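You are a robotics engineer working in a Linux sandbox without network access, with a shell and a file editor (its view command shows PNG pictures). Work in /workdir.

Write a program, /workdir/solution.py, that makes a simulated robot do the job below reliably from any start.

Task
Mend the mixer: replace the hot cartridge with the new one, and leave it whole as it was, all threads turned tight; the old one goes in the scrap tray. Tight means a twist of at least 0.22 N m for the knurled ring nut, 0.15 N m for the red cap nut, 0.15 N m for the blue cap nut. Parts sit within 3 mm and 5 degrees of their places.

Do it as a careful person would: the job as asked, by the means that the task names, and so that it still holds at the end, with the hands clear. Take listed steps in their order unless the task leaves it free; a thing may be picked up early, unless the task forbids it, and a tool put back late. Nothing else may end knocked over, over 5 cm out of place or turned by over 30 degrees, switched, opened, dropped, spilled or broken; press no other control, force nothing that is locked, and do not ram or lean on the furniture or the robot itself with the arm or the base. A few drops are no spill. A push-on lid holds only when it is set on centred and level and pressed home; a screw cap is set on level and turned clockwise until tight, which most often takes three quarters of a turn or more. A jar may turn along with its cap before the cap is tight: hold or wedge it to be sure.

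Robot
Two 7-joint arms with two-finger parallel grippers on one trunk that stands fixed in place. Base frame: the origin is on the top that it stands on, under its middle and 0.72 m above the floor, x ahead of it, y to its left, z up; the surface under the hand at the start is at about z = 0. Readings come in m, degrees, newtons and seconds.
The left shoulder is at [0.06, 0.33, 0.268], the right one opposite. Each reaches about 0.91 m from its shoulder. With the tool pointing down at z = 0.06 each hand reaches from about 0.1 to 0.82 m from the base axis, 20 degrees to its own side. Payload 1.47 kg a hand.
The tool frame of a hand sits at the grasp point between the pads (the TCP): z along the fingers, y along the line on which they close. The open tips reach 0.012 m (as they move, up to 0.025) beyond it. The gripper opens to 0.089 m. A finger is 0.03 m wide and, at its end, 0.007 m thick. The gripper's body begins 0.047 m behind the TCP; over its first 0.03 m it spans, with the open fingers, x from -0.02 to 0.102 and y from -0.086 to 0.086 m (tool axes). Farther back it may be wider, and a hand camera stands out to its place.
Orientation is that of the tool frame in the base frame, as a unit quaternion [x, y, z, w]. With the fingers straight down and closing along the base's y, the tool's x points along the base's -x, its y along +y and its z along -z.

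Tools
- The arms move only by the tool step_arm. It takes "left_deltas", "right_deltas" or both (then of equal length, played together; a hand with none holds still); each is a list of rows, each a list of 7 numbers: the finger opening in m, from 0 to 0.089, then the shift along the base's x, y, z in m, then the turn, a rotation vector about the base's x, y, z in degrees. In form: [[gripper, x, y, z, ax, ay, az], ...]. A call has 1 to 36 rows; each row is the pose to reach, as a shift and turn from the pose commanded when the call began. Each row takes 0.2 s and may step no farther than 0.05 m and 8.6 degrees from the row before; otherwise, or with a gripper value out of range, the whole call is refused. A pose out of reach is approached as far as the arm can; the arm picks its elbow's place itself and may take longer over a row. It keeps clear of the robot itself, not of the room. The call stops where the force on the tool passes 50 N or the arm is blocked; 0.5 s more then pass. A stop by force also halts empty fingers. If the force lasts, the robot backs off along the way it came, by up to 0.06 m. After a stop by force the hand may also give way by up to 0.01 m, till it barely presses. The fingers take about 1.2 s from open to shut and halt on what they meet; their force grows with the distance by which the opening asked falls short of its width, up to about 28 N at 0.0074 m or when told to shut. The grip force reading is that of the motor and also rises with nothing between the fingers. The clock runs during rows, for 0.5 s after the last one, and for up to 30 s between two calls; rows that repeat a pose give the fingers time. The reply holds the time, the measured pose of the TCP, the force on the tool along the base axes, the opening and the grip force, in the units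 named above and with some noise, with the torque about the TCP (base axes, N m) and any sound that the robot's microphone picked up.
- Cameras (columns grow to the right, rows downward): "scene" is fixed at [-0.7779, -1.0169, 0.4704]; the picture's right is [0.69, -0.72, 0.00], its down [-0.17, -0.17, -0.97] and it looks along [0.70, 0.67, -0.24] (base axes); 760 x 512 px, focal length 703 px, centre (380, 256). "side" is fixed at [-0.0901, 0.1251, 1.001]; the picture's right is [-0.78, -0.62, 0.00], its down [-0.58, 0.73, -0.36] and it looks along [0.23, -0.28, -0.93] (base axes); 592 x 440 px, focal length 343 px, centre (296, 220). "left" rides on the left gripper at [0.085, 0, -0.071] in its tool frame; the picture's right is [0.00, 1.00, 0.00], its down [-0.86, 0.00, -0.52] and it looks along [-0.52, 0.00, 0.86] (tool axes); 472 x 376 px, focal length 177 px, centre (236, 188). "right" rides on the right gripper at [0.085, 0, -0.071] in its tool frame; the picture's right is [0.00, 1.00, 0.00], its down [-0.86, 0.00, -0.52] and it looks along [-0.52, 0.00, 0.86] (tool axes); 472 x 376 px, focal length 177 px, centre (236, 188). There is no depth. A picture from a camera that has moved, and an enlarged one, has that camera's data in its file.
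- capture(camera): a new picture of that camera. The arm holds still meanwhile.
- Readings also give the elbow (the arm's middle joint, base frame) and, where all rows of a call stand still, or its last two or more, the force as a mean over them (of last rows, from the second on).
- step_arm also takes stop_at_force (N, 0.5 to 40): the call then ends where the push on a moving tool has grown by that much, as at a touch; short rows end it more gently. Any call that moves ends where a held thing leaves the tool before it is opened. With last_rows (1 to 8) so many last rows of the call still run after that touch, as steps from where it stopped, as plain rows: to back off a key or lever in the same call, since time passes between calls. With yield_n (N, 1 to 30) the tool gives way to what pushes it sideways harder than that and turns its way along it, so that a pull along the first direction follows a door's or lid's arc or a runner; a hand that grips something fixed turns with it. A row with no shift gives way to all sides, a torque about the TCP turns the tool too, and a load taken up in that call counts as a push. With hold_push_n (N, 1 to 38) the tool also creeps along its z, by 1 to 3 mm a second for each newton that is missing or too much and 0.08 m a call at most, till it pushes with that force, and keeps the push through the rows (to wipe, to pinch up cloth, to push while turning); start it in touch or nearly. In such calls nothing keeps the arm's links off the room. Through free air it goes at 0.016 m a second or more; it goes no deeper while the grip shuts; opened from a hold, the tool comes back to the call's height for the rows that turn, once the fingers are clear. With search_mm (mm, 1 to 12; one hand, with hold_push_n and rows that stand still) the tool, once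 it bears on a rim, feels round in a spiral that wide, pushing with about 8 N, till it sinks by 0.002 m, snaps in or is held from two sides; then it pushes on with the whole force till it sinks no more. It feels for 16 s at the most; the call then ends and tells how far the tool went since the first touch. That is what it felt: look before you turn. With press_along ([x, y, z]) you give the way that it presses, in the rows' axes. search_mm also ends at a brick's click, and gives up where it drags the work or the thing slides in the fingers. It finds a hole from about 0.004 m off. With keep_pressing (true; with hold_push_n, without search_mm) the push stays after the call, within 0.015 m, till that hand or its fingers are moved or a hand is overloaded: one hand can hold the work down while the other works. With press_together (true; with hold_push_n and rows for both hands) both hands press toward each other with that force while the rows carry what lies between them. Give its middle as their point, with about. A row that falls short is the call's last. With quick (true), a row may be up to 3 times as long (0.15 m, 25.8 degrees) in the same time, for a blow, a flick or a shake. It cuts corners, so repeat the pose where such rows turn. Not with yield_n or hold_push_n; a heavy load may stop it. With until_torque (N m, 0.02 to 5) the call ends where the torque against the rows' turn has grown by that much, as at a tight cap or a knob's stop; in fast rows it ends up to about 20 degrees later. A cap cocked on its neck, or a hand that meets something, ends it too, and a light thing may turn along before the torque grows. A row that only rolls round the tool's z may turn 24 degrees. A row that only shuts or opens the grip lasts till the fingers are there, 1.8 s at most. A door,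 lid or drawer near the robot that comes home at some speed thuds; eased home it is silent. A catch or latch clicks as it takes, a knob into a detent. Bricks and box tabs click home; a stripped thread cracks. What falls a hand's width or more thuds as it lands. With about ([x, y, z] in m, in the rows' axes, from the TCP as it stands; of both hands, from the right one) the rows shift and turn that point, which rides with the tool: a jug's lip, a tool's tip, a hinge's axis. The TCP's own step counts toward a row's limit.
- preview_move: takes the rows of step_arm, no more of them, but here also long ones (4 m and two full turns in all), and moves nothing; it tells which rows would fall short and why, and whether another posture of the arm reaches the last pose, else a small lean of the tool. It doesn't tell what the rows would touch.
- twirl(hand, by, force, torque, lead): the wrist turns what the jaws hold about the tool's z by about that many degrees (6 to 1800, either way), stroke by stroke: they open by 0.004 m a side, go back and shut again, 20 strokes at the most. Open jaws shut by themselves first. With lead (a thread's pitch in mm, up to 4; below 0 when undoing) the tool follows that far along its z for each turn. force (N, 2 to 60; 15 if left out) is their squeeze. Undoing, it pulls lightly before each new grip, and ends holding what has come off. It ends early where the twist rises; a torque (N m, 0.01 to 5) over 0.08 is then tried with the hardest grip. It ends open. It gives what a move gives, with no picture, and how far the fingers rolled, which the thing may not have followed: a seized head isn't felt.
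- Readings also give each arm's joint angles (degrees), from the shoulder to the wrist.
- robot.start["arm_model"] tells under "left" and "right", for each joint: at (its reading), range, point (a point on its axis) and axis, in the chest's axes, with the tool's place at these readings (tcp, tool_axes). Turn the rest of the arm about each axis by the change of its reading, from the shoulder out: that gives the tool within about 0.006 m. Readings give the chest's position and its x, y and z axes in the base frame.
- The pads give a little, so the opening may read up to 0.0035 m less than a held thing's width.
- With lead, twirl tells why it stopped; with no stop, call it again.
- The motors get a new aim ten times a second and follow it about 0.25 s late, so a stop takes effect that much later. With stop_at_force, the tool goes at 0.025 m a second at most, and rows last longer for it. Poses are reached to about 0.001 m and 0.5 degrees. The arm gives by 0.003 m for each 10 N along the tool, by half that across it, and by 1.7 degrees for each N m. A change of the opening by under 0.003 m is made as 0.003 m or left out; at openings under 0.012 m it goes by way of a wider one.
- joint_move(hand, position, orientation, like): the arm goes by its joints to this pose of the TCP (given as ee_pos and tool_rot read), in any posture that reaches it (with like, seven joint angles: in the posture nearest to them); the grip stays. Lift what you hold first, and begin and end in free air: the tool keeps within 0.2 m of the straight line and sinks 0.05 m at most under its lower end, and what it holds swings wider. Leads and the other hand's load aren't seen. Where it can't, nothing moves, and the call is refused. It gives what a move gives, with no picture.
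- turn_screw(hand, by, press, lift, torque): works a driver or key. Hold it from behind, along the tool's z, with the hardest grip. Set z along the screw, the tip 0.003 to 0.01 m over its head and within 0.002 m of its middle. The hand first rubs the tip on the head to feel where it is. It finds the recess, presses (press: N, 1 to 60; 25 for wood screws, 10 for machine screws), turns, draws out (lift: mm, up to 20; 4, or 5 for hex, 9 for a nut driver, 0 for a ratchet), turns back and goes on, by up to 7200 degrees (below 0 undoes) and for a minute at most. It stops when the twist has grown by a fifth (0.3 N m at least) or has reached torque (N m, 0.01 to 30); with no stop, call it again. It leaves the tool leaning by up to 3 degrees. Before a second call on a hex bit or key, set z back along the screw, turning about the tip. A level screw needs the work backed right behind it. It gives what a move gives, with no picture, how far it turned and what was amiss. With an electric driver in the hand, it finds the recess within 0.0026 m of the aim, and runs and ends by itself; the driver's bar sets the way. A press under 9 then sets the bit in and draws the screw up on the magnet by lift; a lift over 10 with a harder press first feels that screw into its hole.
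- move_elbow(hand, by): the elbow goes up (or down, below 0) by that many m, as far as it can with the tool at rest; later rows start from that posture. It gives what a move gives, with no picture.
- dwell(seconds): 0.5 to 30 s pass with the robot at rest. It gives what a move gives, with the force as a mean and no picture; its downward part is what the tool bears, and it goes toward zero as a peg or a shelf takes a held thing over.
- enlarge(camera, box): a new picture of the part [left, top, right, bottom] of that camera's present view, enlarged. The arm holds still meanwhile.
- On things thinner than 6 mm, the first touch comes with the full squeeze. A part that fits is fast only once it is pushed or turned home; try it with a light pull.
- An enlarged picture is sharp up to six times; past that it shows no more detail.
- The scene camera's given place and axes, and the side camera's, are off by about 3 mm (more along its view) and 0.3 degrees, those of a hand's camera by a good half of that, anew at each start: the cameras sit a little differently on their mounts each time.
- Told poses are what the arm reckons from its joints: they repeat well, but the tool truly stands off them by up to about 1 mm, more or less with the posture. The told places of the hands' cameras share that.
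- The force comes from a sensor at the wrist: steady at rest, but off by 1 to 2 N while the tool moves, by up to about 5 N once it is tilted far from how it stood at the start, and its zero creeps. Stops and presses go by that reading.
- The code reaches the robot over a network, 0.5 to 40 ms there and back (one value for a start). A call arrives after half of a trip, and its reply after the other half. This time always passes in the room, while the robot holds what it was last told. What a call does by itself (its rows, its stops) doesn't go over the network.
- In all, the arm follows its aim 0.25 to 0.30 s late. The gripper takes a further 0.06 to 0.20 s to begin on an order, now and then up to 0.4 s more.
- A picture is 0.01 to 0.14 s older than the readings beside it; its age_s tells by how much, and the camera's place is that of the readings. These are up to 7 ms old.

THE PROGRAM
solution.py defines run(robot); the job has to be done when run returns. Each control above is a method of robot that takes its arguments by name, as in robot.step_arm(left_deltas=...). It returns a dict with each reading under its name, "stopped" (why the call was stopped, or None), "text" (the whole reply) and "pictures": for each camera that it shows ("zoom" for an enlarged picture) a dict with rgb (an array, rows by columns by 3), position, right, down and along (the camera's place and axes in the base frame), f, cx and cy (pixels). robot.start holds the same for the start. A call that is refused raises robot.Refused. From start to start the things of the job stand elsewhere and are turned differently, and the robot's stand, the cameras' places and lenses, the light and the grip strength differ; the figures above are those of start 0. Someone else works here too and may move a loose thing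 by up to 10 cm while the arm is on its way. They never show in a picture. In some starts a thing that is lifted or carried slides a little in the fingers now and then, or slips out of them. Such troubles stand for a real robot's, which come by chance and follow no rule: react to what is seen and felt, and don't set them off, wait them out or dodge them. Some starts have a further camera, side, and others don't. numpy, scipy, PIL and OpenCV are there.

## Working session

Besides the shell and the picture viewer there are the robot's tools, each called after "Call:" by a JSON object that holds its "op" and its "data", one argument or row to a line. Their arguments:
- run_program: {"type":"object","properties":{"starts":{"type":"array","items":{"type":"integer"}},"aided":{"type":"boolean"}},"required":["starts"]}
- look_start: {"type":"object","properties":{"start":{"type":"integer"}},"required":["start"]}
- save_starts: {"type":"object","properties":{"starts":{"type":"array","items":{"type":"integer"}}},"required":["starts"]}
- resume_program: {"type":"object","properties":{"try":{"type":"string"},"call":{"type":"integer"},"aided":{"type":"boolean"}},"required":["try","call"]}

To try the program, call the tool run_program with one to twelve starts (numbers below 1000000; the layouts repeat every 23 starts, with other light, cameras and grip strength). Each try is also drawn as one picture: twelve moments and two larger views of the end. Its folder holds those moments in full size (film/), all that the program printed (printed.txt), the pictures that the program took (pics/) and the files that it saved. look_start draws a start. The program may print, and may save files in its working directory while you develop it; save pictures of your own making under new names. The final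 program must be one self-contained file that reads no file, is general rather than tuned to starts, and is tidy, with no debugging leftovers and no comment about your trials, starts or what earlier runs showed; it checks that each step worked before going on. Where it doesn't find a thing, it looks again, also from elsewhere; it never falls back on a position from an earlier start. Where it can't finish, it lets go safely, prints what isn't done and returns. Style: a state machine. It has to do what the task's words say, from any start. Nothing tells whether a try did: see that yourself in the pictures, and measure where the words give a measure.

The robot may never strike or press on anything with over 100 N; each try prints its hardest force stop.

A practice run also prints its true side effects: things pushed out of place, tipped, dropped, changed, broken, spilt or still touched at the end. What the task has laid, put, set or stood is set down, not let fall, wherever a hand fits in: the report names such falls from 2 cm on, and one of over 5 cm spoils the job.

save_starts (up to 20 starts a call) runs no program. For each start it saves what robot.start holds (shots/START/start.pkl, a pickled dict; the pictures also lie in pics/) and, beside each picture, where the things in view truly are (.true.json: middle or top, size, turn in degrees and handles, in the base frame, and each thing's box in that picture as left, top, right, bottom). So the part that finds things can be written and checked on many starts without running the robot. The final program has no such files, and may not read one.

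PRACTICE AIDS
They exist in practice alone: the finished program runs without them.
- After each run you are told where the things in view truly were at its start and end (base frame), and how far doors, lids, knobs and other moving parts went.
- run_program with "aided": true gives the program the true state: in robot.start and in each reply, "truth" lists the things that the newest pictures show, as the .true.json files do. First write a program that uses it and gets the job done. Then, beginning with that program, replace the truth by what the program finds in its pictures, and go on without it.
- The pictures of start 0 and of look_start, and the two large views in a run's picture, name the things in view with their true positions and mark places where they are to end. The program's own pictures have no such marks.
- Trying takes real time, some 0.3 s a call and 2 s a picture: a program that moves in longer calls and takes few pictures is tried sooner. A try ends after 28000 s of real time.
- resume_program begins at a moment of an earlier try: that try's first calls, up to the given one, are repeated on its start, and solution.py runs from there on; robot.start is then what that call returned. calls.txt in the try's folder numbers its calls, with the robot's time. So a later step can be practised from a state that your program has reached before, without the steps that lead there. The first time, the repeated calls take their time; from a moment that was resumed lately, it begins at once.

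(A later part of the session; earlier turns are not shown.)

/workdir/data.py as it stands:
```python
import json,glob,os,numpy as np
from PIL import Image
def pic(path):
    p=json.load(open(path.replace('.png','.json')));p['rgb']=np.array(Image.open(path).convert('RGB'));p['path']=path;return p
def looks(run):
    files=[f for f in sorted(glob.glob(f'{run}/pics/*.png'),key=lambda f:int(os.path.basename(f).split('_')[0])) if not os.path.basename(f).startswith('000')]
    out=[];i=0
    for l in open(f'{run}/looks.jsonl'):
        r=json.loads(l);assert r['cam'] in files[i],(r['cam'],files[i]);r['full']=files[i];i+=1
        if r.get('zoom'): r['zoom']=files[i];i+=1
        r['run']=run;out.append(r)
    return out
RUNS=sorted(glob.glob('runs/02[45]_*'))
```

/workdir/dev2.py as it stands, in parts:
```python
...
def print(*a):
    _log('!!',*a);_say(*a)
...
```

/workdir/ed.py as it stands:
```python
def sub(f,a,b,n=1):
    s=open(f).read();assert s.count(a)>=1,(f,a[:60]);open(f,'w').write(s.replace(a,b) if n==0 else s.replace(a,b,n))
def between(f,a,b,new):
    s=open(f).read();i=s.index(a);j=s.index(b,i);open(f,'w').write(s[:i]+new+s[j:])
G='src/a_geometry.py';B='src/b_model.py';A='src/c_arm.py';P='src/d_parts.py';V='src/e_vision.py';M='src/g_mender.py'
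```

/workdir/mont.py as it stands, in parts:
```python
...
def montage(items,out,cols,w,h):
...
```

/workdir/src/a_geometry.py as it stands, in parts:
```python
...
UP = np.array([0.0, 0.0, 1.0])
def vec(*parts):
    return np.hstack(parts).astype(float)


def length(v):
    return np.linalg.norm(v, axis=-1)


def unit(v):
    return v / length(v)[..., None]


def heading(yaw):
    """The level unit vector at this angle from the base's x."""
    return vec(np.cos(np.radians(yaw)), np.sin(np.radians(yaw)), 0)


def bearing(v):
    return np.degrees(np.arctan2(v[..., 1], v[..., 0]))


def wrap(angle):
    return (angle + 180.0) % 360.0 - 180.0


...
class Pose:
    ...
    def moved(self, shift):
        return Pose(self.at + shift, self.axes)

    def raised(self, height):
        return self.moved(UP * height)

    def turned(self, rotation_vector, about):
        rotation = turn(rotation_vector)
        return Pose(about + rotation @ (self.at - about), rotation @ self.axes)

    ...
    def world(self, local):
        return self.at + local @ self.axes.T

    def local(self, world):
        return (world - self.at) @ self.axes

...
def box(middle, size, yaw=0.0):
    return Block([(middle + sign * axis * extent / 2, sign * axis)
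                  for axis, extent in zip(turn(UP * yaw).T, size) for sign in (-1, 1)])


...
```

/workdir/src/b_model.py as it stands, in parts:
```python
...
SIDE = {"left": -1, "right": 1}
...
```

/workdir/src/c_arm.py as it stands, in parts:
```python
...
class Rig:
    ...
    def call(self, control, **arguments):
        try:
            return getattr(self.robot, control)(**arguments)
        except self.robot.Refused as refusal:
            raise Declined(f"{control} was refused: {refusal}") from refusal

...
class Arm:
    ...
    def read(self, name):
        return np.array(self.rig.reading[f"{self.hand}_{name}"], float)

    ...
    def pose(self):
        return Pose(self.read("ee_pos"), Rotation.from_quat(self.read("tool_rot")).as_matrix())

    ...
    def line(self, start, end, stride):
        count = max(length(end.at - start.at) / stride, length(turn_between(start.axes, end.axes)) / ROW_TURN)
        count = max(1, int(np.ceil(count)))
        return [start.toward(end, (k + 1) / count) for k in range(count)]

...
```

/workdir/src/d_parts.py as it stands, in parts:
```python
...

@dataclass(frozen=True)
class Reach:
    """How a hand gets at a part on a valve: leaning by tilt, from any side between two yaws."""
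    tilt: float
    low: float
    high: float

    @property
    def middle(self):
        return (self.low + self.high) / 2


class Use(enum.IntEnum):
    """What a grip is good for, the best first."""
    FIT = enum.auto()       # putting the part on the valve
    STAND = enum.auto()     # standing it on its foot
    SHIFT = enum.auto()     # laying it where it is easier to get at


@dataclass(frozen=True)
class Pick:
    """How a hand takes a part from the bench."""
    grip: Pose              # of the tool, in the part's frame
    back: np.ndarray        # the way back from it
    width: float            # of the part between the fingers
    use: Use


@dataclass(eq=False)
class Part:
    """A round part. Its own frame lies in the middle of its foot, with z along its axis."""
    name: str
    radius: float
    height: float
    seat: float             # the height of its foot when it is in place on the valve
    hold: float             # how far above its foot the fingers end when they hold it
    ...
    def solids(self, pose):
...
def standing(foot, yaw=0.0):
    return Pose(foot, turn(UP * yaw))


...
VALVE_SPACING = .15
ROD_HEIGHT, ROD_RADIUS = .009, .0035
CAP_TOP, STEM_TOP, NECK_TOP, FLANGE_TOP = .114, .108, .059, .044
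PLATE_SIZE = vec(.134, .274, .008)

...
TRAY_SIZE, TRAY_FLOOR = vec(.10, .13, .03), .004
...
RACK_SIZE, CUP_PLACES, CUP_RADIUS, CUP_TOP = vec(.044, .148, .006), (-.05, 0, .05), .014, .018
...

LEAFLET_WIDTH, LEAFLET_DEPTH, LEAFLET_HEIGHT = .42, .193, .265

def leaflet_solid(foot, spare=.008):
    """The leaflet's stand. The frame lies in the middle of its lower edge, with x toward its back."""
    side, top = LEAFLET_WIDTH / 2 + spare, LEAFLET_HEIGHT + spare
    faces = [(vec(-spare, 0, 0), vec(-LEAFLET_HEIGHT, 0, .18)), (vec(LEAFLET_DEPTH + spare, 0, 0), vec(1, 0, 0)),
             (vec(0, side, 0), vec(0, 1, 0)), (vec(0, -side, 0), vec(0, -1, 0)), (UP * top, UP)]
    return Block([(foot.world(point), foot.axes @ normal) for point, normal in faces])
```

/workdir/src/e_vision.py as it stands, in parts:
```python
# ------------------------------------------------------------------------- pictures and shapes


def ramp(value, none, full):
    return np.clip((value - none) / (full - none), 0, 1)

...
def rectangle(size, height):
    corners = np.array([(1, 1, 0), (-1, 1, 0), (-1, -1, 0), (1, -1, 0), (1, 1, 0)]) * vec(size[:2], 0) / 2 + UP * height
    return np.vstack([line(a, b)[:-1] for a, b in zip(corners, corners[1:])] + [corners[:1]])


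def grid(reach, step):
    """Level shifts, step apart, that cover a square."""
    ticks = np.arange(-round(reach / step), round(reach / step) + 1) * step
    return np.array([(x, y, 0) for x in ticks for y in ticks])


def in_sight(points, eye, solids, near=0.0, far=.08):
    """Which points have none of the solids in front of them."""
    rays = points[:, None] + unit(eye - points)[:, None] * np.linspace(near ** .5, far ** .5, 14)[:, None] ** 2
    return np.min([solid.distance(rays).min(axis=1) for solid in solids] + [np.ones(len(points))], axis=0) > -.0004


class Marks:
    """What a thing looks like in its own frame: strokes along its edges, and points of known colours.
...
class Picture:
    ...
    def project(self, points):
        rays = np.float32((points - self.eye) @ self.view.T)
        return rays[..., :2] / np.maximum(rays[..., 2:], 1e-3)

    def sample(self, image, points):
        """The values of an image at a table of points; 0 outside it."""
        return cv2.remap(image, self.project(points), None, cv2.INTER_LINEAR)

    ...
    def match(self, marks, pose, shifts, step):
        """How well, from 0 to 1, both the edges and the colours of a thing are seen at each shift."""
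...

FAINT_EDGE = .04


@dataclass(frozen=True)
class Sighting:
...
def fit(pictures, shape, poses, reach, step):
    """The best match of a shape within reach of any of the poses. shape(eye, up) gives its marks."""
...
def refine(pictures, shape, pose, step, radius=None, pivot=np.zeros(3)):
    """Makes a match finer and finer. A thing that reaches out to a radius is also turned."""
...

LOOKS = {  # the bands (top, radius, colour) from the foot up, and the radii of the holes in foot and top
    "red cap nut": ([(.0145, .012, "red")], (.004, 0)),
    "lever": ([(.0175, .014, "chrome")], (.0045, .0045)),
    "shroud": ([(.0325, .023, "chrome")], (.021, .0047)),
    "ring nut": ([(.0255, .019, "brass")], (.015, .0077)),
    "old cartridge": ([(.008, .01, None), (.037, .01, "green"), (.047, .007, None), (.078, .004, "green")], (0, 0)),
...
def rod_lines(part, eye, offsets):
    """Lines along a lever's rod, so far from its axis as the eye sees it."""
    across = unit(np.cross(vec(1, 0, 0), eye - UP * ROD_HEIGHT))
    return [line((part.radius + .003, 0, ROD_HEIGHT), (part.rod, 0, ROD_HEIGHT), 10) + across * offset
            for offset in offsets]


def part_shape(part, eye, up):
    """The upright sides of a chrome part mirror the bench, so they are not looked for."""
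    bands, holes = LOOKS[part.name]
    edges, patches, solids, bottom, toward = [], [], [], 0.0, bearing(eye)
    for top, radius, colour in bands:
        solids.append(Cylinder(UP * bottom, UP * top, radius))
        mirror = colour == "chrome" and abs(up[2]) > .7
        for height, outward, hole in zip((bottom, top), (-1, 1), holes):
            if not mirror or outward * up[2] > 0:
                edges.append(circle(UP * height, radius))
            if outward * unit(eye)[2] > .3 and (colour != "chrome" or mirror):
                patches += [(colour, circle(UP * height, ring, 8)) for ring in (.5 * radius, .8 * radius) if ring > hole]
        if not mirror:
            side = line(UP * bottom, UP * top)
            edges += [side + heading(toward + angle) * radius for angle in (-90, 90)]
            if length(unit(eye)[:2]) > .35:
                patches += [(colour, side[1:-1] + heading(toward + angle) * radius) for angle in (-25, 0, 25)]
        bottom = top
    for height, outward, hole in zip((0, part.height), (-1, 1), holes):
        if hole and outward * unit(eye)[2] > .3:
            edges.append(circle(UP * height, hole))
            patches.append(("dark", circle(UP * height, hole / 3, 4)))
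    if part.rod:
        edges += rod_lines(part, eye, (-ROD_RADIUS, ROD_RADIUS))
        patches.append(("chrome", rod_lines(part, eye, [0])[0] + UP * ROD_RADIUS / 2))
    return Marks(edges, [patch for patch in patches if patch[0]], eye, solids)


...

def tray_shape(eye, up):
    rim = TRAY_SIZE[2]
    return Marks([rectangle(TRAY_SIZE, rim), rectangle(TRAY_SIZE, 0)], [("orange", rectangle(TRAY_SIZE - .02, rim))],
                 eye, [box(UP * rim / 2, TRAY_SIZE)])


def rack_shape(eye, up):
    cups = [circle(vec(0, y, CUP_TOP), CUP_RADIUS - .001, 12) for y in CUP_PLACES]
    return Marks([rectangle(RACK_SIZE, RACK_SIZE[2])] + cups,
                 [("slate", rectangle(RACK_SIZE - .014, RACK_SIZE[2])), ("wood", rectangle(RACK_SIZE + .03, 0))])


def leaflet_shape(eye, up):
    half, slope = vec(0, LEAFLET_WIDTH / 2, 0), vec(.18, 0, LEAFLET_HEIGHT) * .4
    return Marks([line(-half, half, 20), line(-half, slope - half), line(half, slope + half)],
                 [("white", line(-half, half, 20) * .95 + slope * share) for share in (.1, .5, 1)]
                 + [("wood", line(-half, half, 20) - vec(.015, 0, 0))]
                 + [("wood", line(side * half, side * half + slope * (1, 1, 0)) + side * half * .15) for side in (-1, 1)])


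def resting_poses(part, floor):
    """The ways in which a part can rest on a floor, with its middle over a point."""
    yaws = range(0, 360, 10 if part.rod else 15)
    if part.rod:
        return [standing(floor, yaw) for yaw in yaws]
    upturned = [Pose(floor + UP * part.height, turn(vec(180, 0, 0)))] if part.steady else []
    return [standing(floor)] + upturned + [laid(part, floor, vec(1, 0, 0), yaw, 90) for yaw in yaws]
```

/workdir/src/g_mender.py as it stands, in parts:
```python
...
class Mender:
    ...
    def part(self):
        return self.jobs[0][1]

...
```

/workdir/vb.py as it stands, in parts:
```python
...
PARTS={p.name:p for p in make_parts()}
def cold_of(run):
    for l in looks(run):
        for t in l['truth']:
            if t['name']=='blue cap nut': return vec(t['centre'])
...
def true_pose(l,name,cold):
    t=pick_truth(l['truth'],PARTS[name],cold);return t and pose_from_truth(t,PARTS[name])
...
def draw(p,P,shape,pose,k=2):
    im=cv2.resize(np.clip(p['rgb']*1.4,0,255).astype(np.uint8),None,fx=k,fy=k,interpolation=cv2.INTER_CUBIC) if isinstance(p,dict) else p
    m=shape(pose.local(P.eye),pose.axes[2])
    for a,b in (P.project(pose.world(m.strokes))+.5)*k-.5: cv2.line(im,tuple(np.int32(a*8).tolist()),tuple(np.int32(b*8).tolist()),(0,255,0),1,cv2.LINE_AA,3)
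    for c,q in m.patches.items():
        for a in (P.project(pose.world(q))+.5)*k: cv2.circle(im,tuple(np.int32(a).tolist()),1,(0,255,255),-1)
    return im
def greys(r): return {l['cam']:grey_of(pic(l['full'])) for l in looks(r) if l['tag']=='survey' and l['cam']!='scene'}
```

```bash
cd /workdir && python3 - <<'EOF'
from ed import *
sub(P,"vec(.134, .274, .008)","vec(.14, .28, .008)")
sub(P,"LEAFLET_WIDTH, LEAFLET_DEPTH, LEAFLET_HEIGHT = .42, .193, .265","LEAFLET_WIDTH, LEAFLET_DEPTH, LEAFLET_HEIGHT, LEAFLET_LEAN = .42, .195, .265, .144")
sub(P,"vec(-LEAFLET_HEIGHT, 0, .18)), (vec(LEAFLET_DEPTH + spare, 0, 0), vec(1, 0, 0)),\n             (vec(0, side, 0), vec(0, 1, 0)), (vec(0, -side, 0), vec(0, -1, 0)), (UP * top, UP)]",
"vec(-LEAFLET_HEIGHT, 0, LEAFLET_LEAN)), (UP * top, UP),\n             (vec(LEAFLET_DEPTH + spare, 0, 0), vec(1, 0, 0)),\n             (vec(0, side, 0), vec(0, 1, 0)), (vec(0, -side, 0), vec(0, -1, 0))]")
sub(V,"vec(.18, 0, LEAFLET_HEIGHT) * .4","vec(LEAFLET_LEAN, 0, LEAFLET_HEIGHT) / 2")
sub(V,"[rectangle(TRAY_SIZE, rim), rectangle(TRAY_SIZE, 0)], [(\"orange\", rectangle(TRAY_SIZE - .02, rim))],\n                 eye, [box(UP * rim / 2, TRAY_SIZE)])",
"[rectangle(TRAY_SIZE - .003, rim), rectangle(TRAY_SIZE - .007, 0)],\n                 [(\"orange\", rectangle(TRAY_SIZE - .02, rim))], eye, [box(UP * rim / 2, TRAY_SIZE - (.007, .007, 0))])")
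sub('tv1.py',"*.0965","*.0985")
EOF
python3 tv1.py
cat > tv3.py <<'EOF'
exec(open('vb.py').read())
def floor_z(P): return P.at[2] if P.axes[2,2]>.9 else P.at[2]-.01
it=[];bad=[]
for r in RUNS[int(sys.argv[1]):int(sys.argv[2])]:
    L=looks(r);cold=cold_of(r);G=greys(r);print(r);t0=time.time()
    for l in L:
        if not l['tag'].startswith('locate') or not l.get('zoom'): continue
        n=l['tag'][7:];part=PARTS[n];T=true_pose(l,n,cold)
        if not T: continue
        p=pic(l['zoom']);P=Picture(p,G[l['cam']],0);shape=partial(part_shape,part);mid=T.world(UP*part.height/2)
        c=vec(mid[:2]+(.007,-.005),round(floor_z(T),3))
        ss=sorted([fit([P],shape,[q],.021,.003) for q in resting_poses(part,c)],key=lambda s:-s.score)
        rs=sorted([refine([P],shape,s.pose,.002,part.rod or (part.height/2 if abs(s.pose.axes[2,2])<.7 else None),UP*part.height/2) for s in ss[:4]],key=lambda s:-s.score)
        b=rs[0];other=[s.score for s in rs if round(s.pose.axes[2,2])!=round(b.pose.axes[2,2])]
        e=(b.pose.world(UP*part.height/2)-mid)*1000;v=unit(P.eye-mid)
        tx=unit(np.cross(np.array(p['right']),UP));ty=np.cross(tx,UP)
        print(f"  {l['cam'][0]} {n:14s} slant {np.degrees(np.arccos(v[2])):2.0f} coarse {ss[0].score:.2f} fine {b.score:.2f} other {max(other+[0]):.2f} up {b.pose.axes[2,2]:.0f}/{T.axes[2,2]:.0f} err {e@tx:5.1f} {e@ty:5.1f}",f"yaw {wrap(bearing(b.pose.axes[:,0])-bearing(T.axes[:,0])):.1f}" if part.rod else '')
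        it.append((draw(p,P,shape,b.pose,1),f'{n} {b.score:.2f}'))
    print(round(time.time()-t0,1))
montage(it[:30],'v/m1.png',6,314,250)
EOF
python3 tv3.py 4 7
```

```text
024_start0 mixer 0.63 0.68 [0.8 0. ] -0.5 | tray 0.30 0.35 [2.6 0.9] 0.3 | rack 0.48 0.67 [ 2.2 -2.3] 0.0 | leaflet 0.60 0.76 [ 1.6 -1.5] 0.4 4.6s
024_start2 mixer 0.58 0.59 [ 0.3 -3.7] 1.2 | tray 0.57 0.60 [ 9.1 -3.4] 1.1 | rack 0.30 0.36 [ 3.2 -2. ] 0.4 | leaflet 0.51 0.60 [3.3 0.5] 0.1 4.4s
024_start3 mixer 0.57 0.59 [ 0.3 -2.7] 0.6 | tray 0.58 0.72 [ 2.6 -3.2] -0.2 | rack 0.27 0.35 [ 3.  -3.8] 0.0 | leaflet 0.42 0.58 [ 1.5 -2.2] -0.0 4.0s
024_start7 mixer 0.65 0.66 [ 0.8 -0.7] 0.0 | tray 0.52 0.63 [11.2  4.7] 0.2 | rack 0.29 0.35 [-0.  -0.5] 0.0 | leaflet 0.59 0.61 [-0.3  0. ] -0.1 3.8s
025_start1 mixer 0.56 0.65 [ 1.5 -0.5] -0.2 | tray 0.33 0.37 [3.7 1.7] 0.9 | rack 0.52 0.62 [ 1.2 -2.2] 1.0 | leaflet 0.50 0.66 [ 0.3 -1.3] -0.2 3.8s
025_start15 mixer 0.65 0.66 [ 0.3 -1.5] -0.5 | tray 0.33 0.38 [ 4.3 11.1] 0.0 | rack 0.51 0.63 [-0.5 -4.2] 0.2 | leaflet 0.56 0.55 [-3.8 14.7] -0.1 3.9s
025_start16 mixer 0.65 0.66 [-1.3  0. ] 0.1 | tray 0.54 0.63 [11.8 -2.6] 0.2 | rack 0.28 0.32 [-124. -366.] 0.0 | leaflet 0.49 0.55 [-0.1 -1.7] 0.4 3.9s
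025_start18 mixer 0.61 0.63 [ 0.  -2.2] -0.7 | tray 0.53 0.63 [11.  -4.3] -0.2 | rack 0.31 0.36 [-1.3 -3.5] 0.2 | leaflet 0.52 0.55 [-1.2 -0.4] -0.4 3.8s
025_start19 mixer 0.64 0.64 [0.8 0.8] -0.4 | tray 0.59 0.72 [ 2.6 -3.6] 0.3 | rack 0.27 0.35 [2.2 1. ] 1.0 | leaflet 0.51 0.51 [1.1 0.3] 0.3 3.9s
025_start2 mixer 0.57 0.60 [-0.3 -3.5] 1.4 | tray 0.52 0.62 [ 9.9 -1.3] 0.0 | rack 0.29 0.35 [ 3.7 -1.5] 0.2 | leaflet 0.51 0.59 [3.3 1.4] -0.1 3.9s
025_start33 mixer 0.59 0.63 [ 1.8 -0.5] 0.0 | tray 0.66 0.76 [ 4.1 -2.6] 0.0 | rack 0.31 0.33 [ 3.7 -0.8] 0.0 | leaflet 0.56 0.67 [ 1.3 -2. ] 0.3 4.1s
025_start37 mixer 0.58 0.60 [-0.5 -2.7] 0.2 | tray 0.58 0.74 [ 2.4 -2.6] 0.0 | rack 0.29 0.35 [1.7 0.2] 0.2 | leaflet 0.53 0.64 [-2.  -1.3] 0.8 4.1s
025_start4 mixer 0.63 0.64 [-1.   0.3] 0.0 | tray 0.52 0.71 [ 0.9 -3.4] 0.2 | rack 0.28 0.36 [-0.5 -1.5] 0.0 | leaflet 0.65 0.71 [-0.9 -0.6] -0.1 4.1s
025_start45 mixer 0.62 0.65 [ 1.3 -0.7] -0.2 | tray 0.56 0.66 [11.6 -2.1] -0.8 | rack 0.28 0.35 [ 1.  -4.5] 0.0 | leaflet 0.47 0.66 [-0.  -2.4] 0.4 4.3s
025_start6 mixer 0.58 0.64 [-2.3  0. ] 0.1 | tray 0.52 0.73 [0.1 4.7] 0.4 | rack 0.33 0.35 [-2.5 -2.8] 0.2 | leaflet 0.46 0.56 [-2.8  0.8] -0.7 4.3s
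025_start9 mixer 0.59 0.61 [-2.  -0.7] -0.2 | tray 0.55 0.73 [-0.1 -1.3] -0.0 | rack 0.28 0.35 [ 2.  -2.8] 0.0 | leaflet 0.69 0.67 [-1.   1.2] -0.6 4.5s
runs/025_start1
  l new cartridge  slant  0 coarse 0.36 fine 0.75 other 0.12 up 1/1 err   0.5  -2.2 
  l new cartridge  slant 65 coarse 0.59 fine 0.56 other 0.29 up 1/1 err   1.7  -3.1 
  l new cartridge  slant  0 coarse 0.62 fine 0.77 other 0.10 up 1/1 err   0.7  -2.2 
  l red cap nut    slant  0 coarse 0.67 fine 0.81 other 0.35 up 1/1 err   1.5  -2.5 
  l lever          slant  0 coarse 0.56 fine 0.68 other 0.00 up 1/1 err   0.9  -2.5 yaw -0.2
  l shroud         slant  0 coarse 0.54 fine 0.89 other 0.40 up 1/1 err   0.9  -2.1 
  l ring nut       slant  0 coarse 0.70 fine 0.69 other 0.49 up 1/1 err   1.6  -1.6 
  l old cartridge  slant 46 coarse 0.46 fine 0.54 other 0.00 up 0/0 err   1.9  -2.1 
  l new cartridge  slant  0 coarse 0.65 fine 0.79 other 0.09 up 1/1 err   0.6  -2.0 
  l new cartridge  slant 29 coarse 0.57 fine 0.67 other 0.29 up 1/1 err   0.8  -2.2 
  l ring nut       slant  0 coarse 0.77 fine 0.68 other 0.51 up 1/1 err   0.8  -2.0 
  l ring nut       slant 41 coarse 0.84 fine 0.74 other 0.58 up 1/1 err   0.4  -2.3 
  l shroud         slant  0 coarse 0.54 fine 0.90 other 0.39 up 1/1 err   0.9  -2.1 
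  l shroud         slant 32 coarse 0.71 fine 0.81 other 0.37 up 1/1 err   1.5  -2.3 
  l lever          slant  0 coarse 0.56 fine 0.67 other 0.00 up 1/1 err   1.0  -2.3 yaw 1.9
  l lever          slant 32 coarse 0.72 fine 0.74 other 0.00 up 1/1 err   0.0  -2.9 yaw -0.1
  l red cap nut    slant  0 coarse 0.76 fine 0.80 other 0.43 up 1/1 err   1.2  -1.8 
  l red cap nut    slant 32 coarse 0.67 fine 0.59 other 0.48 up 1/1 err  -1.3  -1.8 
5.4
runs/025_start15
  l red cap nut    slant  0 coarse 0.70 fine 0.85 other 0.41 up 1/1 err   0.3  -0.4 
  l lever          slant  0 coarse 0.59 fine 0.70 other 0.00 up 1/1 err   0.5  -1.2 yaw -0.1
  l shroud         slant  0 coarse 0.63 fine 0.69 other 0.45 up 1/1 err   0.6  -0.5 
  l ring nut       slant  0 coarse 0.64 fine 0.80 other 0.62 up 1/1 err   0.9  -0.1 
  l old cartridge  slant 46 coarse 0.44 fine 0.62 other 0.00 up 0/0 err   3.4  -1.1 
  l new cartridge  slant  0 coarse 0.45 fine 0.79 other 0.08 up 1/1 err   0.5  -0.1 
  l new cartridge  slant 29 coarse 0.49 fine 0.72 other 0.27 up 1/1 err   1.2  -0.1 
  l ring nut       slant  0 coarse 0.63 fine 0.80 other 0.62 up 1/1 err   0.7  -0.3 
  l ring nut       slant 41 coarse 0.86 fine 0.76 other 0.65 up 1/1 err   2.1   0.1 
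  l shroud         slant  0 coarse 0.61 fine 0.68 other 0.43 up 1/1 err   0.5  -0.1 
  l shroud         slant 32 coarse 0.81 fine 0.63 other 0.40 up 1/1 err   2.9  -0.3 
  l lever          slant  0 coarse 0.64 fine 0.68 other 0.00 up 1/1 err   0.9   0.6 yaw -0.3
  l lever          slant 45 coarse 0.16 fine 0.12 other 0.00 up 1/1 err -20.4 -15.6 yaw 0.0
  l lever          slant  0 coarse 0.51 fine 0.58 other 0.00 up 1/1 err   1.0   0.8 yaw -2.8
  l lever          slant 31 coarse 0.64 fine 0.68 other 0.00 up 1/1 err   1.2  -0.8 yaw -2.7
  l red cap nut    slant  0 coarse 0.67 fine 0.83 other 0.38 up 1/1 err   1.2  -0.3 
  l red cap nut    slant 32 coarse 0.67 fine 0.63 other 0.50 up 1/1 err   0.7  -0.3 
4.3
runs/025_start16
  r red cap nut    slant  1 coarse 0.75 fine 0.79 other 0.39 up 1/1 err   0.2   0.5 
  r lever          slant  0 coarse 0.53 fine 0.72 other 0.00 up 1/1 err   0.6   0.4 yaw 0.4
  r shroud         slant  0 coarse 0.68 fine 0.87 other 0.41 up 1/1 err   0.2   0.1 
  r ring nut       slant  0 coarse 0.66 fine 0.67 other 0.45 up 1/1 err  -0.6   0.7 
  r old cartridge  slant  1 coarse 0.56 fine 0.64 other 0.28 up 0/0 err  -1.5   1.0 
  r new cartridge  slant  0 coarse 0.45 fine 0.76 other 0.14 up 1/1 err   1.1   0.3 
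  r new cartridge  slant 45 coarse 0.65 fine 0.63 other 0.30 up 1/1 err  -0.7   0.2 
  r ring nut       slant  0 coarse 0.72 fine 0.70 other 0.48 up 1/1 err  -0.8   0.4 
  r ring nut       slant 46 coarse 0.77 fine 0.68 other 0.55 up 1/1 err  -1.1   0.6 
  r shroud         slant  0 coarse 0.65 fine 0.85 other 0.40 up 1/1 err   0.4   0.0 
  r shroud         slant 45 coarse 0.72 fine 0.73 other 0.32 up 1/1 err   1.9  -0.1 
  r lever          slant  0 coarse 0.53 fine 0.71 other 0.00 up 1/1 err   0.6   0.4 yaw 0.3
  r lever          slant 54 coarse 0.71 fine 0.67 other 0.00 up 1/1 err  -0.6  -0.0 yaw -2.3
  r red cap nut    slant  0 coarse 0.74 fine 0.79 other 0.39 up 1/1 err   0.4   0.7 
  r red cap nut    slant 48 coarse 0.68 fine 0.63 other 0.46 up 1/1 err  -1.3  -0.1 
3.9
```

View /workdir/v/m1.png

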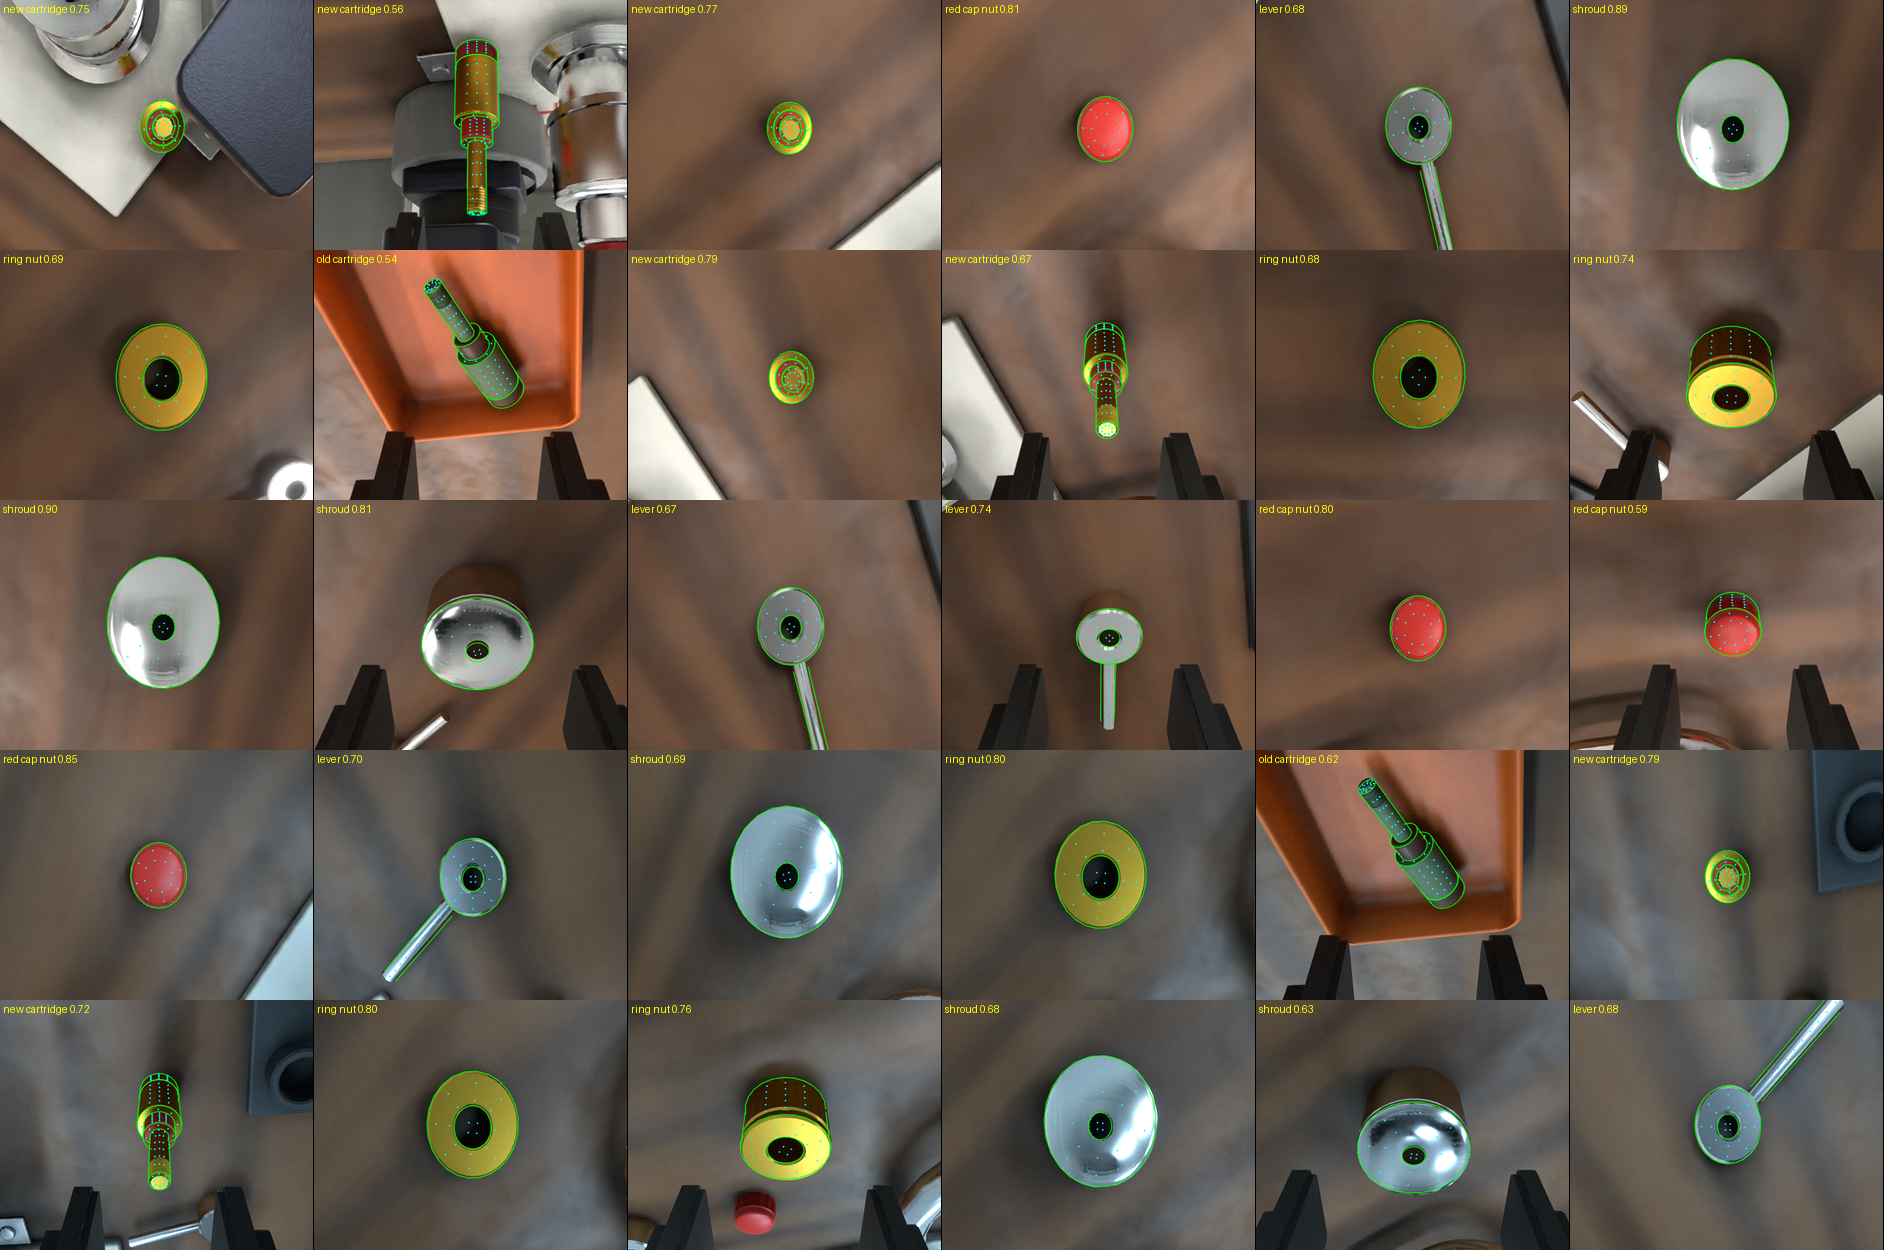

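```bash
cd /workdir && cat > src/f_eyes.py <<'EOF'
# -------------------------------------------------------------------------------------- the eyes

PALM = np.s_[-31:-4, 150:320]   # where a hand's camera sees the grey of its own gripper
SURE = .42                      # a match that scores more is the thing
TILE = .04


class Eyes:
    """Finds things in the pictures of the hands' cameras."""

    def __init__(self, rig):
        self.rig = rig
        self.greys, self.overviews = {}, {}
        self.offsets = {hand: np.zeros(3) for hand in SIDE}     # of a camera from its told place, in the tool's axes
        self.floors = {}                                        # the poses and sizes of low, flat things
        self.gauge = None                                       # the tool's axes when it last saw the valve

    def picture(self, arm, shot):
        return Picture(shot, self.greys[arm.hand], arm.pose.axes @ self.offsets[arm.hand])

    def close_up(self, arm, point, reach):
        """An enlarged picture of what lies within reach of a point."""
        overview, tool = self.overviews[arm.hand]
        point, size = tool.world(arm.pose.local(point)), np.array(overview.tone.shape[1::-1])
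        span = overview.project(point + np.vstack([np.eye(3), -np.eye(3)]) * reach)
        half = size * min(.5, (np.ptp(span, axis=0) / size).max() / 2)
        middle = np.clip(span.mean(axis=0), half, size - half)
        reply = self.rig.call("enlarge", camera=arm.hand, box=[round(x) for x in vec(middle - half, middle + half)])
        return self.picture(arm, reply["pictures"]["zoom"])

    def survey(self):
        """Where the mixer, the tray, the leaflet and the rack stand, seen from high above."""
        for hand, arm in self.rig.arms.items():
            shot = self.rig.call("capture", camera=hand)["pictures"][hand]
            self.greys.setdefault(hand, np.median(shot["rgb"][PALM], axis=(0, 1)))
            self.overviews[hand] = self.picture(arm, shot), arm.pose
        mixer = self.find(mixer_shape, range(-30, 31, 6), .008, .15, vec(0, -VALVE_SPACING / 2, 0))
        tray = self.find(tray_shape, range(0, 180, 12), .01, .085)
        leaflet = self.find(leaflet_shape, range(-48, 49, 4), .012, .25)
        rack = self.find(rack_shape, range(0, 180, 10), .008, .09)
        self.floors = {"plate": (mixer and mixer.moved(mixer.axes[:, 1] * -VALVE_SPACING / 2), PLATE_SIZE),
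                       "tray": (tray, vec(TRAY_SIZE[:2], TRAY_FLOOR)), "rack": (rack, RACK_SIZE)}
        return mixer, tray, leaflet, rack

    def find(self, shape, yaws, step, radius, middle=np.zeros(3)):
        """The pose of a big thing anywhere on the bench, or None."""
        poses = [standing(vec(.24, y, 0), yaw) for y in (-.42, 0, .42) for yaw in yaws]
        sightings = []
        for hand, (overview, _) in self.overviews.items():
            rough = fit(overview, shape, poses, .22, step)
            if rough.score > SURE * .6:
                picture = self.close_up(self.rig.arms[hand], rough.pose.world(middle), radius + .03)
                sightings.append(refine(picture, shape, rough.pose, step, radius, middle))
        return best_of(sightings).sure

    def mixer(self, arm, rough, cap):
        """The mixer's pose from near by: its yaw by the whole, its place by the cap on the hot valve."""
        middle = vec(0, -VALVE_SPACING / 2, 0)
        whole = refine(self.close_up(arm, rough.world(middle), .17), mixer_shape, rough, .004, .15, middle).pose
        picture = self.close_up(arm, whole.world(UP * CAP_TOP), .04)
        found = refine(picture, partial(part_shape, cap), whole.raised(cap.seat), .003).sure
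        self.gauge = arm.pose.axes
        return found and found.raised(-cap.seat)

    def correct(self, arm, error):
        """Takes into account how far the valve truly is from where the arm's camera showed it."""
        self.offsets[arm.hand] = self.offsets[arm.hand] + error @ self.gauge

    def tray(self, arm, rough):
        picture = self.close_up(arm, rough.at, .2)
        rough = fit(picture, tray_shape, [rough.turned(UP * yaw, rough.at) for yaw in range(0, 180, 12)], .12, .01).pose
        tray = refine(picture, tray_shape, rough, .008, .085).sure
        self.floors["tray"] = tray, self.floors["tray"][1]
        return tray

    def floor(self, point):
        """The point under a point on which a part would rest there."""
        tops = [size[2] for pose, size in self.floors.values()
                if pose and np.all(np.abs(pose.local(point))[:2] < size[:2] / 2 + .005)]
        return vec(point[:2], max(tops, default=0))

    def locate(self, part, arm, point):
        """Just how a part rests with its middle near a point, or None if it is not there."""
        middle, shape = UP * part.height / 2, partial(part_shape, part)
        floor = self.floor(point)
        picture = self.close_up(arm, floor + middle, max(part.height / 2, part.rod, part.radius) + .025)
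        rough = [fit(picture, shape, [pose], TILE / 2, .0025) for pose in resting_poses(part, floor)]
        sightings = []
        for pose in [sighting.pose for sighting in sorted(rough, key=lambda sighting: -sighting.score)[:4]]:
            ray = picture.eye - pose.world(middle)
            pose = pose.moved(ray / ray[2] * (self.floor(pose.world(middle)) - floor)[2])
            radius = part.rod or (max(part.height / 2, part.radius) if abs(pose.axes[2, 2]) < .7 else None)
            sightings.append(refine(picture, shape, pose, .002, radius, middle))
        return best_of(sightings).sure

    def spot(self, part, arm, point, reach):
        """Looks for a part within reach of a point. Tells its pose, or None."""
        picture, shape = self.close_up(arm, point, reach), partial(part_shape, part)
        colour = picture.colours[LOOKS[part.name][0][-1][2]]
        tiles = grid(reach, TILE) + vec(point[:2], part.radius)
        screens = self.rig.solids["leaflet"] + self.rig.solids["walls"]
        tiles = tiles[in_sight(tiles, picture.eye, screens, far=.3)]
        tiles = tiles[picture.sample(colour, tiles[:, None] + grid(TILE, .002)).max(axis=1) > .7]
        rough = [fit(picture, shape, resting_poses(part, self.floor(tile)), TILE / 2, .004) for tile in tiles]
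        tried = []
        for sighting in sorted(rough, key=lambda sighting: -sighting.score):
            middle = sighting.pose.world(UP * part.height / 2)
            if sighting.score < SURE / 3 or len(tried) == 4:
                break
            if all(length((middle - other)[:2]) > TILE / 2 for other in tried):
                tried.append(middle)
                pose = self.locate(part, arm, middle)
                if pose:
                    return pose
        return None

    def rod_yaw(self, lever, arm):
        """The way that the rod of the lever on the valve points, or None."""
        picture = self.close_up(arm, lever.home.world(vec(lever.rod / 2, 0, ROD_HEIGHT)), .05)
        shape = partial(rod_shape, lever)
        poses = [lever.home.turned(UP * yaw, lever.home.at) for yaw in range(-40, 41, 2)]
        pose = refine(picture, shape, fit(picture, shape, poses, .002, .001).pose, .0006, lever.rod / 2,
                      vec(lever.rod * .7, 0, 0)).sure
        return pose and bearing(pose.axes[:, 0])

    def bare_spots(self):
        """The places where the bench was seen to be bare."""
        spots = np.array([(x, y, 0) for x in np.arange(.16, .44, .02) for y in np.arange(-.6, .6, .02)])
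        bare = [overview.sample(overview.colours["wood"], spots[:, None] + grid(.02, .004)).mean(axis=1)
                for overview, _ in self.overviews.values()]
        return spots[np.max(bare, axis=0) > .9]


EOF
python3 - <<'EOF'
from ed import *
between(V,'''@dataclass(frozen=True)
class Sighting''','LOOKS = {','''@dataclass(frozen=True)
class Sighting:
    score: float
    pose: Pose

    @property
    def sure(self):
        """Its pose, if there is no doubt about it."""
        return self.pose if self.score > SURE else None


def best_of(sightings):
    return max(sightings, key=lambda sighting: sighting.score, default=Sighting(0.0, None))


def fit(picture, shape, poses, reach, step):
    """The best match of a shape within reach of any of the poses. shape(eye, up) gives its marks."""
    shifts, sightings = grid(reach, step), []
    for pose in poses:
        scores = picture.match(shape(pose.local(picture.eye), pose.axes[2]), pose, shifts, step)
        sightings.append(Sighting(scores.max(), pose.moved(shifts[scores.argmax()])))
    return best_of(sightings)


def refine(picture, shape, pose, step, radius=None, pivot=np.zeros(3)):
    """Makes a match finer and finer. A thing that reaches out to a radius is also turned."""
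    while True:
        yaws = np.degrees(step / radius) * np.arange(-2, 3) if radius else [0]
        sighting = fit(picture, shape, [pose.turned(UP * yaw, pose.world(pivot)) for yaw in yaws], 2 * step, step)
        pose, step = sighting.pose, step / 2
        if step < .00015:
            return sighting


''')
sub(V,'''FAINT_EDGE = .04


''','')
sub(V,'''pictures and shapes

''','''pictures and shapes

FAINT_EDGE = .04    # an edge of this strength counts half
SURE = .42          # a match that scores more is the thing
''')
sub('src/f_eyes.py','''SURE = .42                      # a match that scores more is the thing
''','')
sub(V,'''def part_shape(''','''def rod_shape(lever, eye, up):
    """A chrome rod shows streaks of light along its length."""
    lines = rod_lines(lever, eye, np.linspace(-.0025, .0025, 5))
    return Marks(lines, [("chrome", lines[2])])


def part_shape(''')
sub(V,"rod_lines(part, eye, (-ROD_RADIUS, ROD_RADIUS))","rod_lines(part, eye, (-.0025, .0025))")
between(V,'def tray_shape','def rack_shape','''def tray_shape(eye, up):
    rim = TRAY_SIZE[2]
    beyond = eye + (rectangle(TRAY_SIZE + .012, rim) - eye) * eye[2] / (eye[2] - rim)
    return Marks([rectangle(TRAY_SIZE - .003, rim), rectangle(TRAY_SIZE - .007, 0)],
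                 [("orange", rectangle(TRAY_SIZE - .014, rim)), ("wood", beyond)],
                 eye, [box(UP * rim / 2, TRAY_SIZE - (.007, .007, 0))])


''')
between(V,'def leaflet_shape','def resting_poses','''def leaflet_shape(eye, up):
    half, slope = vec(0, LEAFLET_WIDTH / 2, 0), vec(LEAFLET_LEAN, 0, LEAFLET_HEIGHT) / 2
    front = line(-half, half, 20)
    return Marks([front, line(-half, slope - half), line(half, slope + half)],
                 [("white", front * .96 + slope * share) for share in (.08, .5, 1)] + [("wood", front - vec(.012, 0, 0))]
                 + [("wood", line(half * side, half * side + slope * (1, 1, 0))) for side in (-1.05, 1.05)],
                 eye, [leaflet_solid(standing(np.zeros(3)), spare=0)])


''')
sub(V,"def in_sight(points, eye, solids, near=0.0, far=.08):","def in_sight(points, eye, solids, far=.08):")
sub(V,"np.linspace(near ** .5, far ** .5, 14)","np.linspace(0, far ** .5, 14)")
EOF
cat > tv1.py <<'EOF'
exec(open('vb.py').read())
it=[]
for r in RUNS:
    L=looks(r);cold=cold_of(r);G=greys(r)
    ps=[pic(l['full']) for l in L[:2]];Ps=[Picture(p,G[l['cam']],0) for p,l in zip(ps,L)]
    T={t['name']:t for l in L[:3] for t in l['truth']}
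    t0=time.time();out=[]
    for name,shape,yaws,step,rad,mid in [('mixer',mixer_shape,range(-30,31,6),.008,.15,vec(0,-.075,0)),('tray',tray_shape,range(0,180,12),.01,.085,vec(0,0,0)),('rack',rack_shape,range(0,180,10),.008,.09,vec(0,0,0)),('leaflet',leaflet_shape,range(-48,49,4),.012,.25,vec(0,0,0))]:
        poses=[standing(vec(.24,y,0),yaw) for y in (-.42,0,.42) for yaw in yaws]
        ss=[fit(P,shape,poses,.22,step) for P in Ps];rs=[refine(P,shape,s.pose,step,rad,mid) for P,s in zip(Ps,ss)];s2=best_of(rs)
        tp={'mixer':lambda:(cold+vec(0,.15,0),0),'tray':lambda:(vec(T['scrap tray']['centre']),0),'rack':lambda:(cold+vec(.17,.375,0),0),'leaflet':lambda:(vec(T['leaflet']['centre'])-heading(T['leaflet']['yaw']+90)*.0985,T['leaflet']['yaw']+90)}[name]()
        out.append(f"{name[0]} {' '.join('%.2f/%.2f'%(a.score,b.score) for a,b in zip(ss,rs))} {((s2.pose.at-tp[0])[:2]*1000).round().astype(int)} {wrap(2*(bearing(s2.pose.axes[:,0])-tp[1]))/2:.1f}")
    l=[l for l in L if l['tag']=='mixer'][0];P=Picture(pic(l['zoom']),G[l['cam']],0)
    s=refine(P,mixer_shape,standing(vec(cold[:2],0)+vec(.003,.148,0),1),.004,.15,vec(0,-.075,0))
    print(r[9:],'|'.join(out),f'|near {s.score:.2f} {bearing(s.pose.axes[:,0]):.2f}',f'{time.time()-t0:.0f}s')
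EOF
python3 tv1.py
cat > tv4.py <<'EOF'
exec(open('vb.py').read())
it=[];E=[];lever=PARTS['lever']
for r in RUNS:
    L=looks(r);cold=cold_of(r);G=greys(r);o=[]
    for l in L:
        if l['tag']!='rod': continue
        t=[t for t in l['truth'] if t['name']=='tap lever' and abs(t['centre'][1]-cold[1])>.05][0]
        p=pic(l['zoom']);P=Picture(p,G[l['cam']],0);home=standing(vec(cold[0],cold[1]+.15,.08),180);shape=partial(rod_shape,lever)
        s=fit(P,shape,[home.turned(UP*y,home.at) for y in range(-40,41,2)],.002,.001)
        s2=refine(P,shape,s.pose,.0006,lever.rod/2,vec(lever.rod*.7,0,0))
        e=wrap(bearing(s2.pose.axes[:,0])-t['yaw']+90);E.append(e);o.append(f"{s.score:.2f}/{s2.score:.2f} true {t['yaw']+90} err {e:.1f}");it.append((draw(p,P,shape,s2.pose,1),f'{e:.1f}'))
    print(r,o)
montage(it[:24],'v/m1.png',6,314,250)
EOF
python3 tv4.py
```

```text
runs/024_start0 []
runs/024_start2 []
runs/024_start3 []
runs/024_start7 []
runs/025_start1 ['0.66/0.75 true 0.0 err -0.1', '0.32/0.38 true -1.0 err -2.3']
runs/025_start15 ['0.63/0.71 true 0.0 err 0.9', '0.39/0.48 true 0.0 err -2.4']
runs/025_start16 ['0.57/0.68 true -1.0 err -0.7', '0.73/0.73 true -2.0 err 0.1']
runs/025_start18 []
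runs/025_start19 ['0.59/0.64 true 1.0 err -0.2', '0.30/0.34 true 1.0 err -0.8']
runs/025_start2 ['0.57/0.59 true 0.0 err -1.1', '0.28/0.37 true 0.0 err -1.5']
runs/025_start33 ['0.57/0.64 true 0.0 err -0.9', '0.33/0.39 true -1.0 err -6.9']
runs/025_start37 ['0.58/0.64 true -1.0 err -1.0', '0.31/0.36 true -1.0 err -0.7']
runs/025_start4 ['0.58/0.65 true -1.0 err -0.5', '0.70/0.66 true -1.0 err -3.8']
runs/025_start45 ['0.61/0.73 true -1.0 err -0.7', '0.34/0.39 true -1.0 err -6.9']
runs/025_start6 ['0.51/0.54 true -13.0 err -0.0', '0.54/0.55 true 0.0 err -0.2', '0.67/0.72 true -1.0 err -0.3']
runs/025_start9 []Traceback (most recent call last):
  File "/workdir/tv1.py", line 13, in <module>
    l=[l for l in L if l['tag']=='mixer'][0];P=Picture(pic(l['zoom']),G[l['cam']],0)
      ~~~~~~~~~~~~~~~~~~~~~~~~~~~~~~~~~~~^^^
IndexError: list index out of range
```

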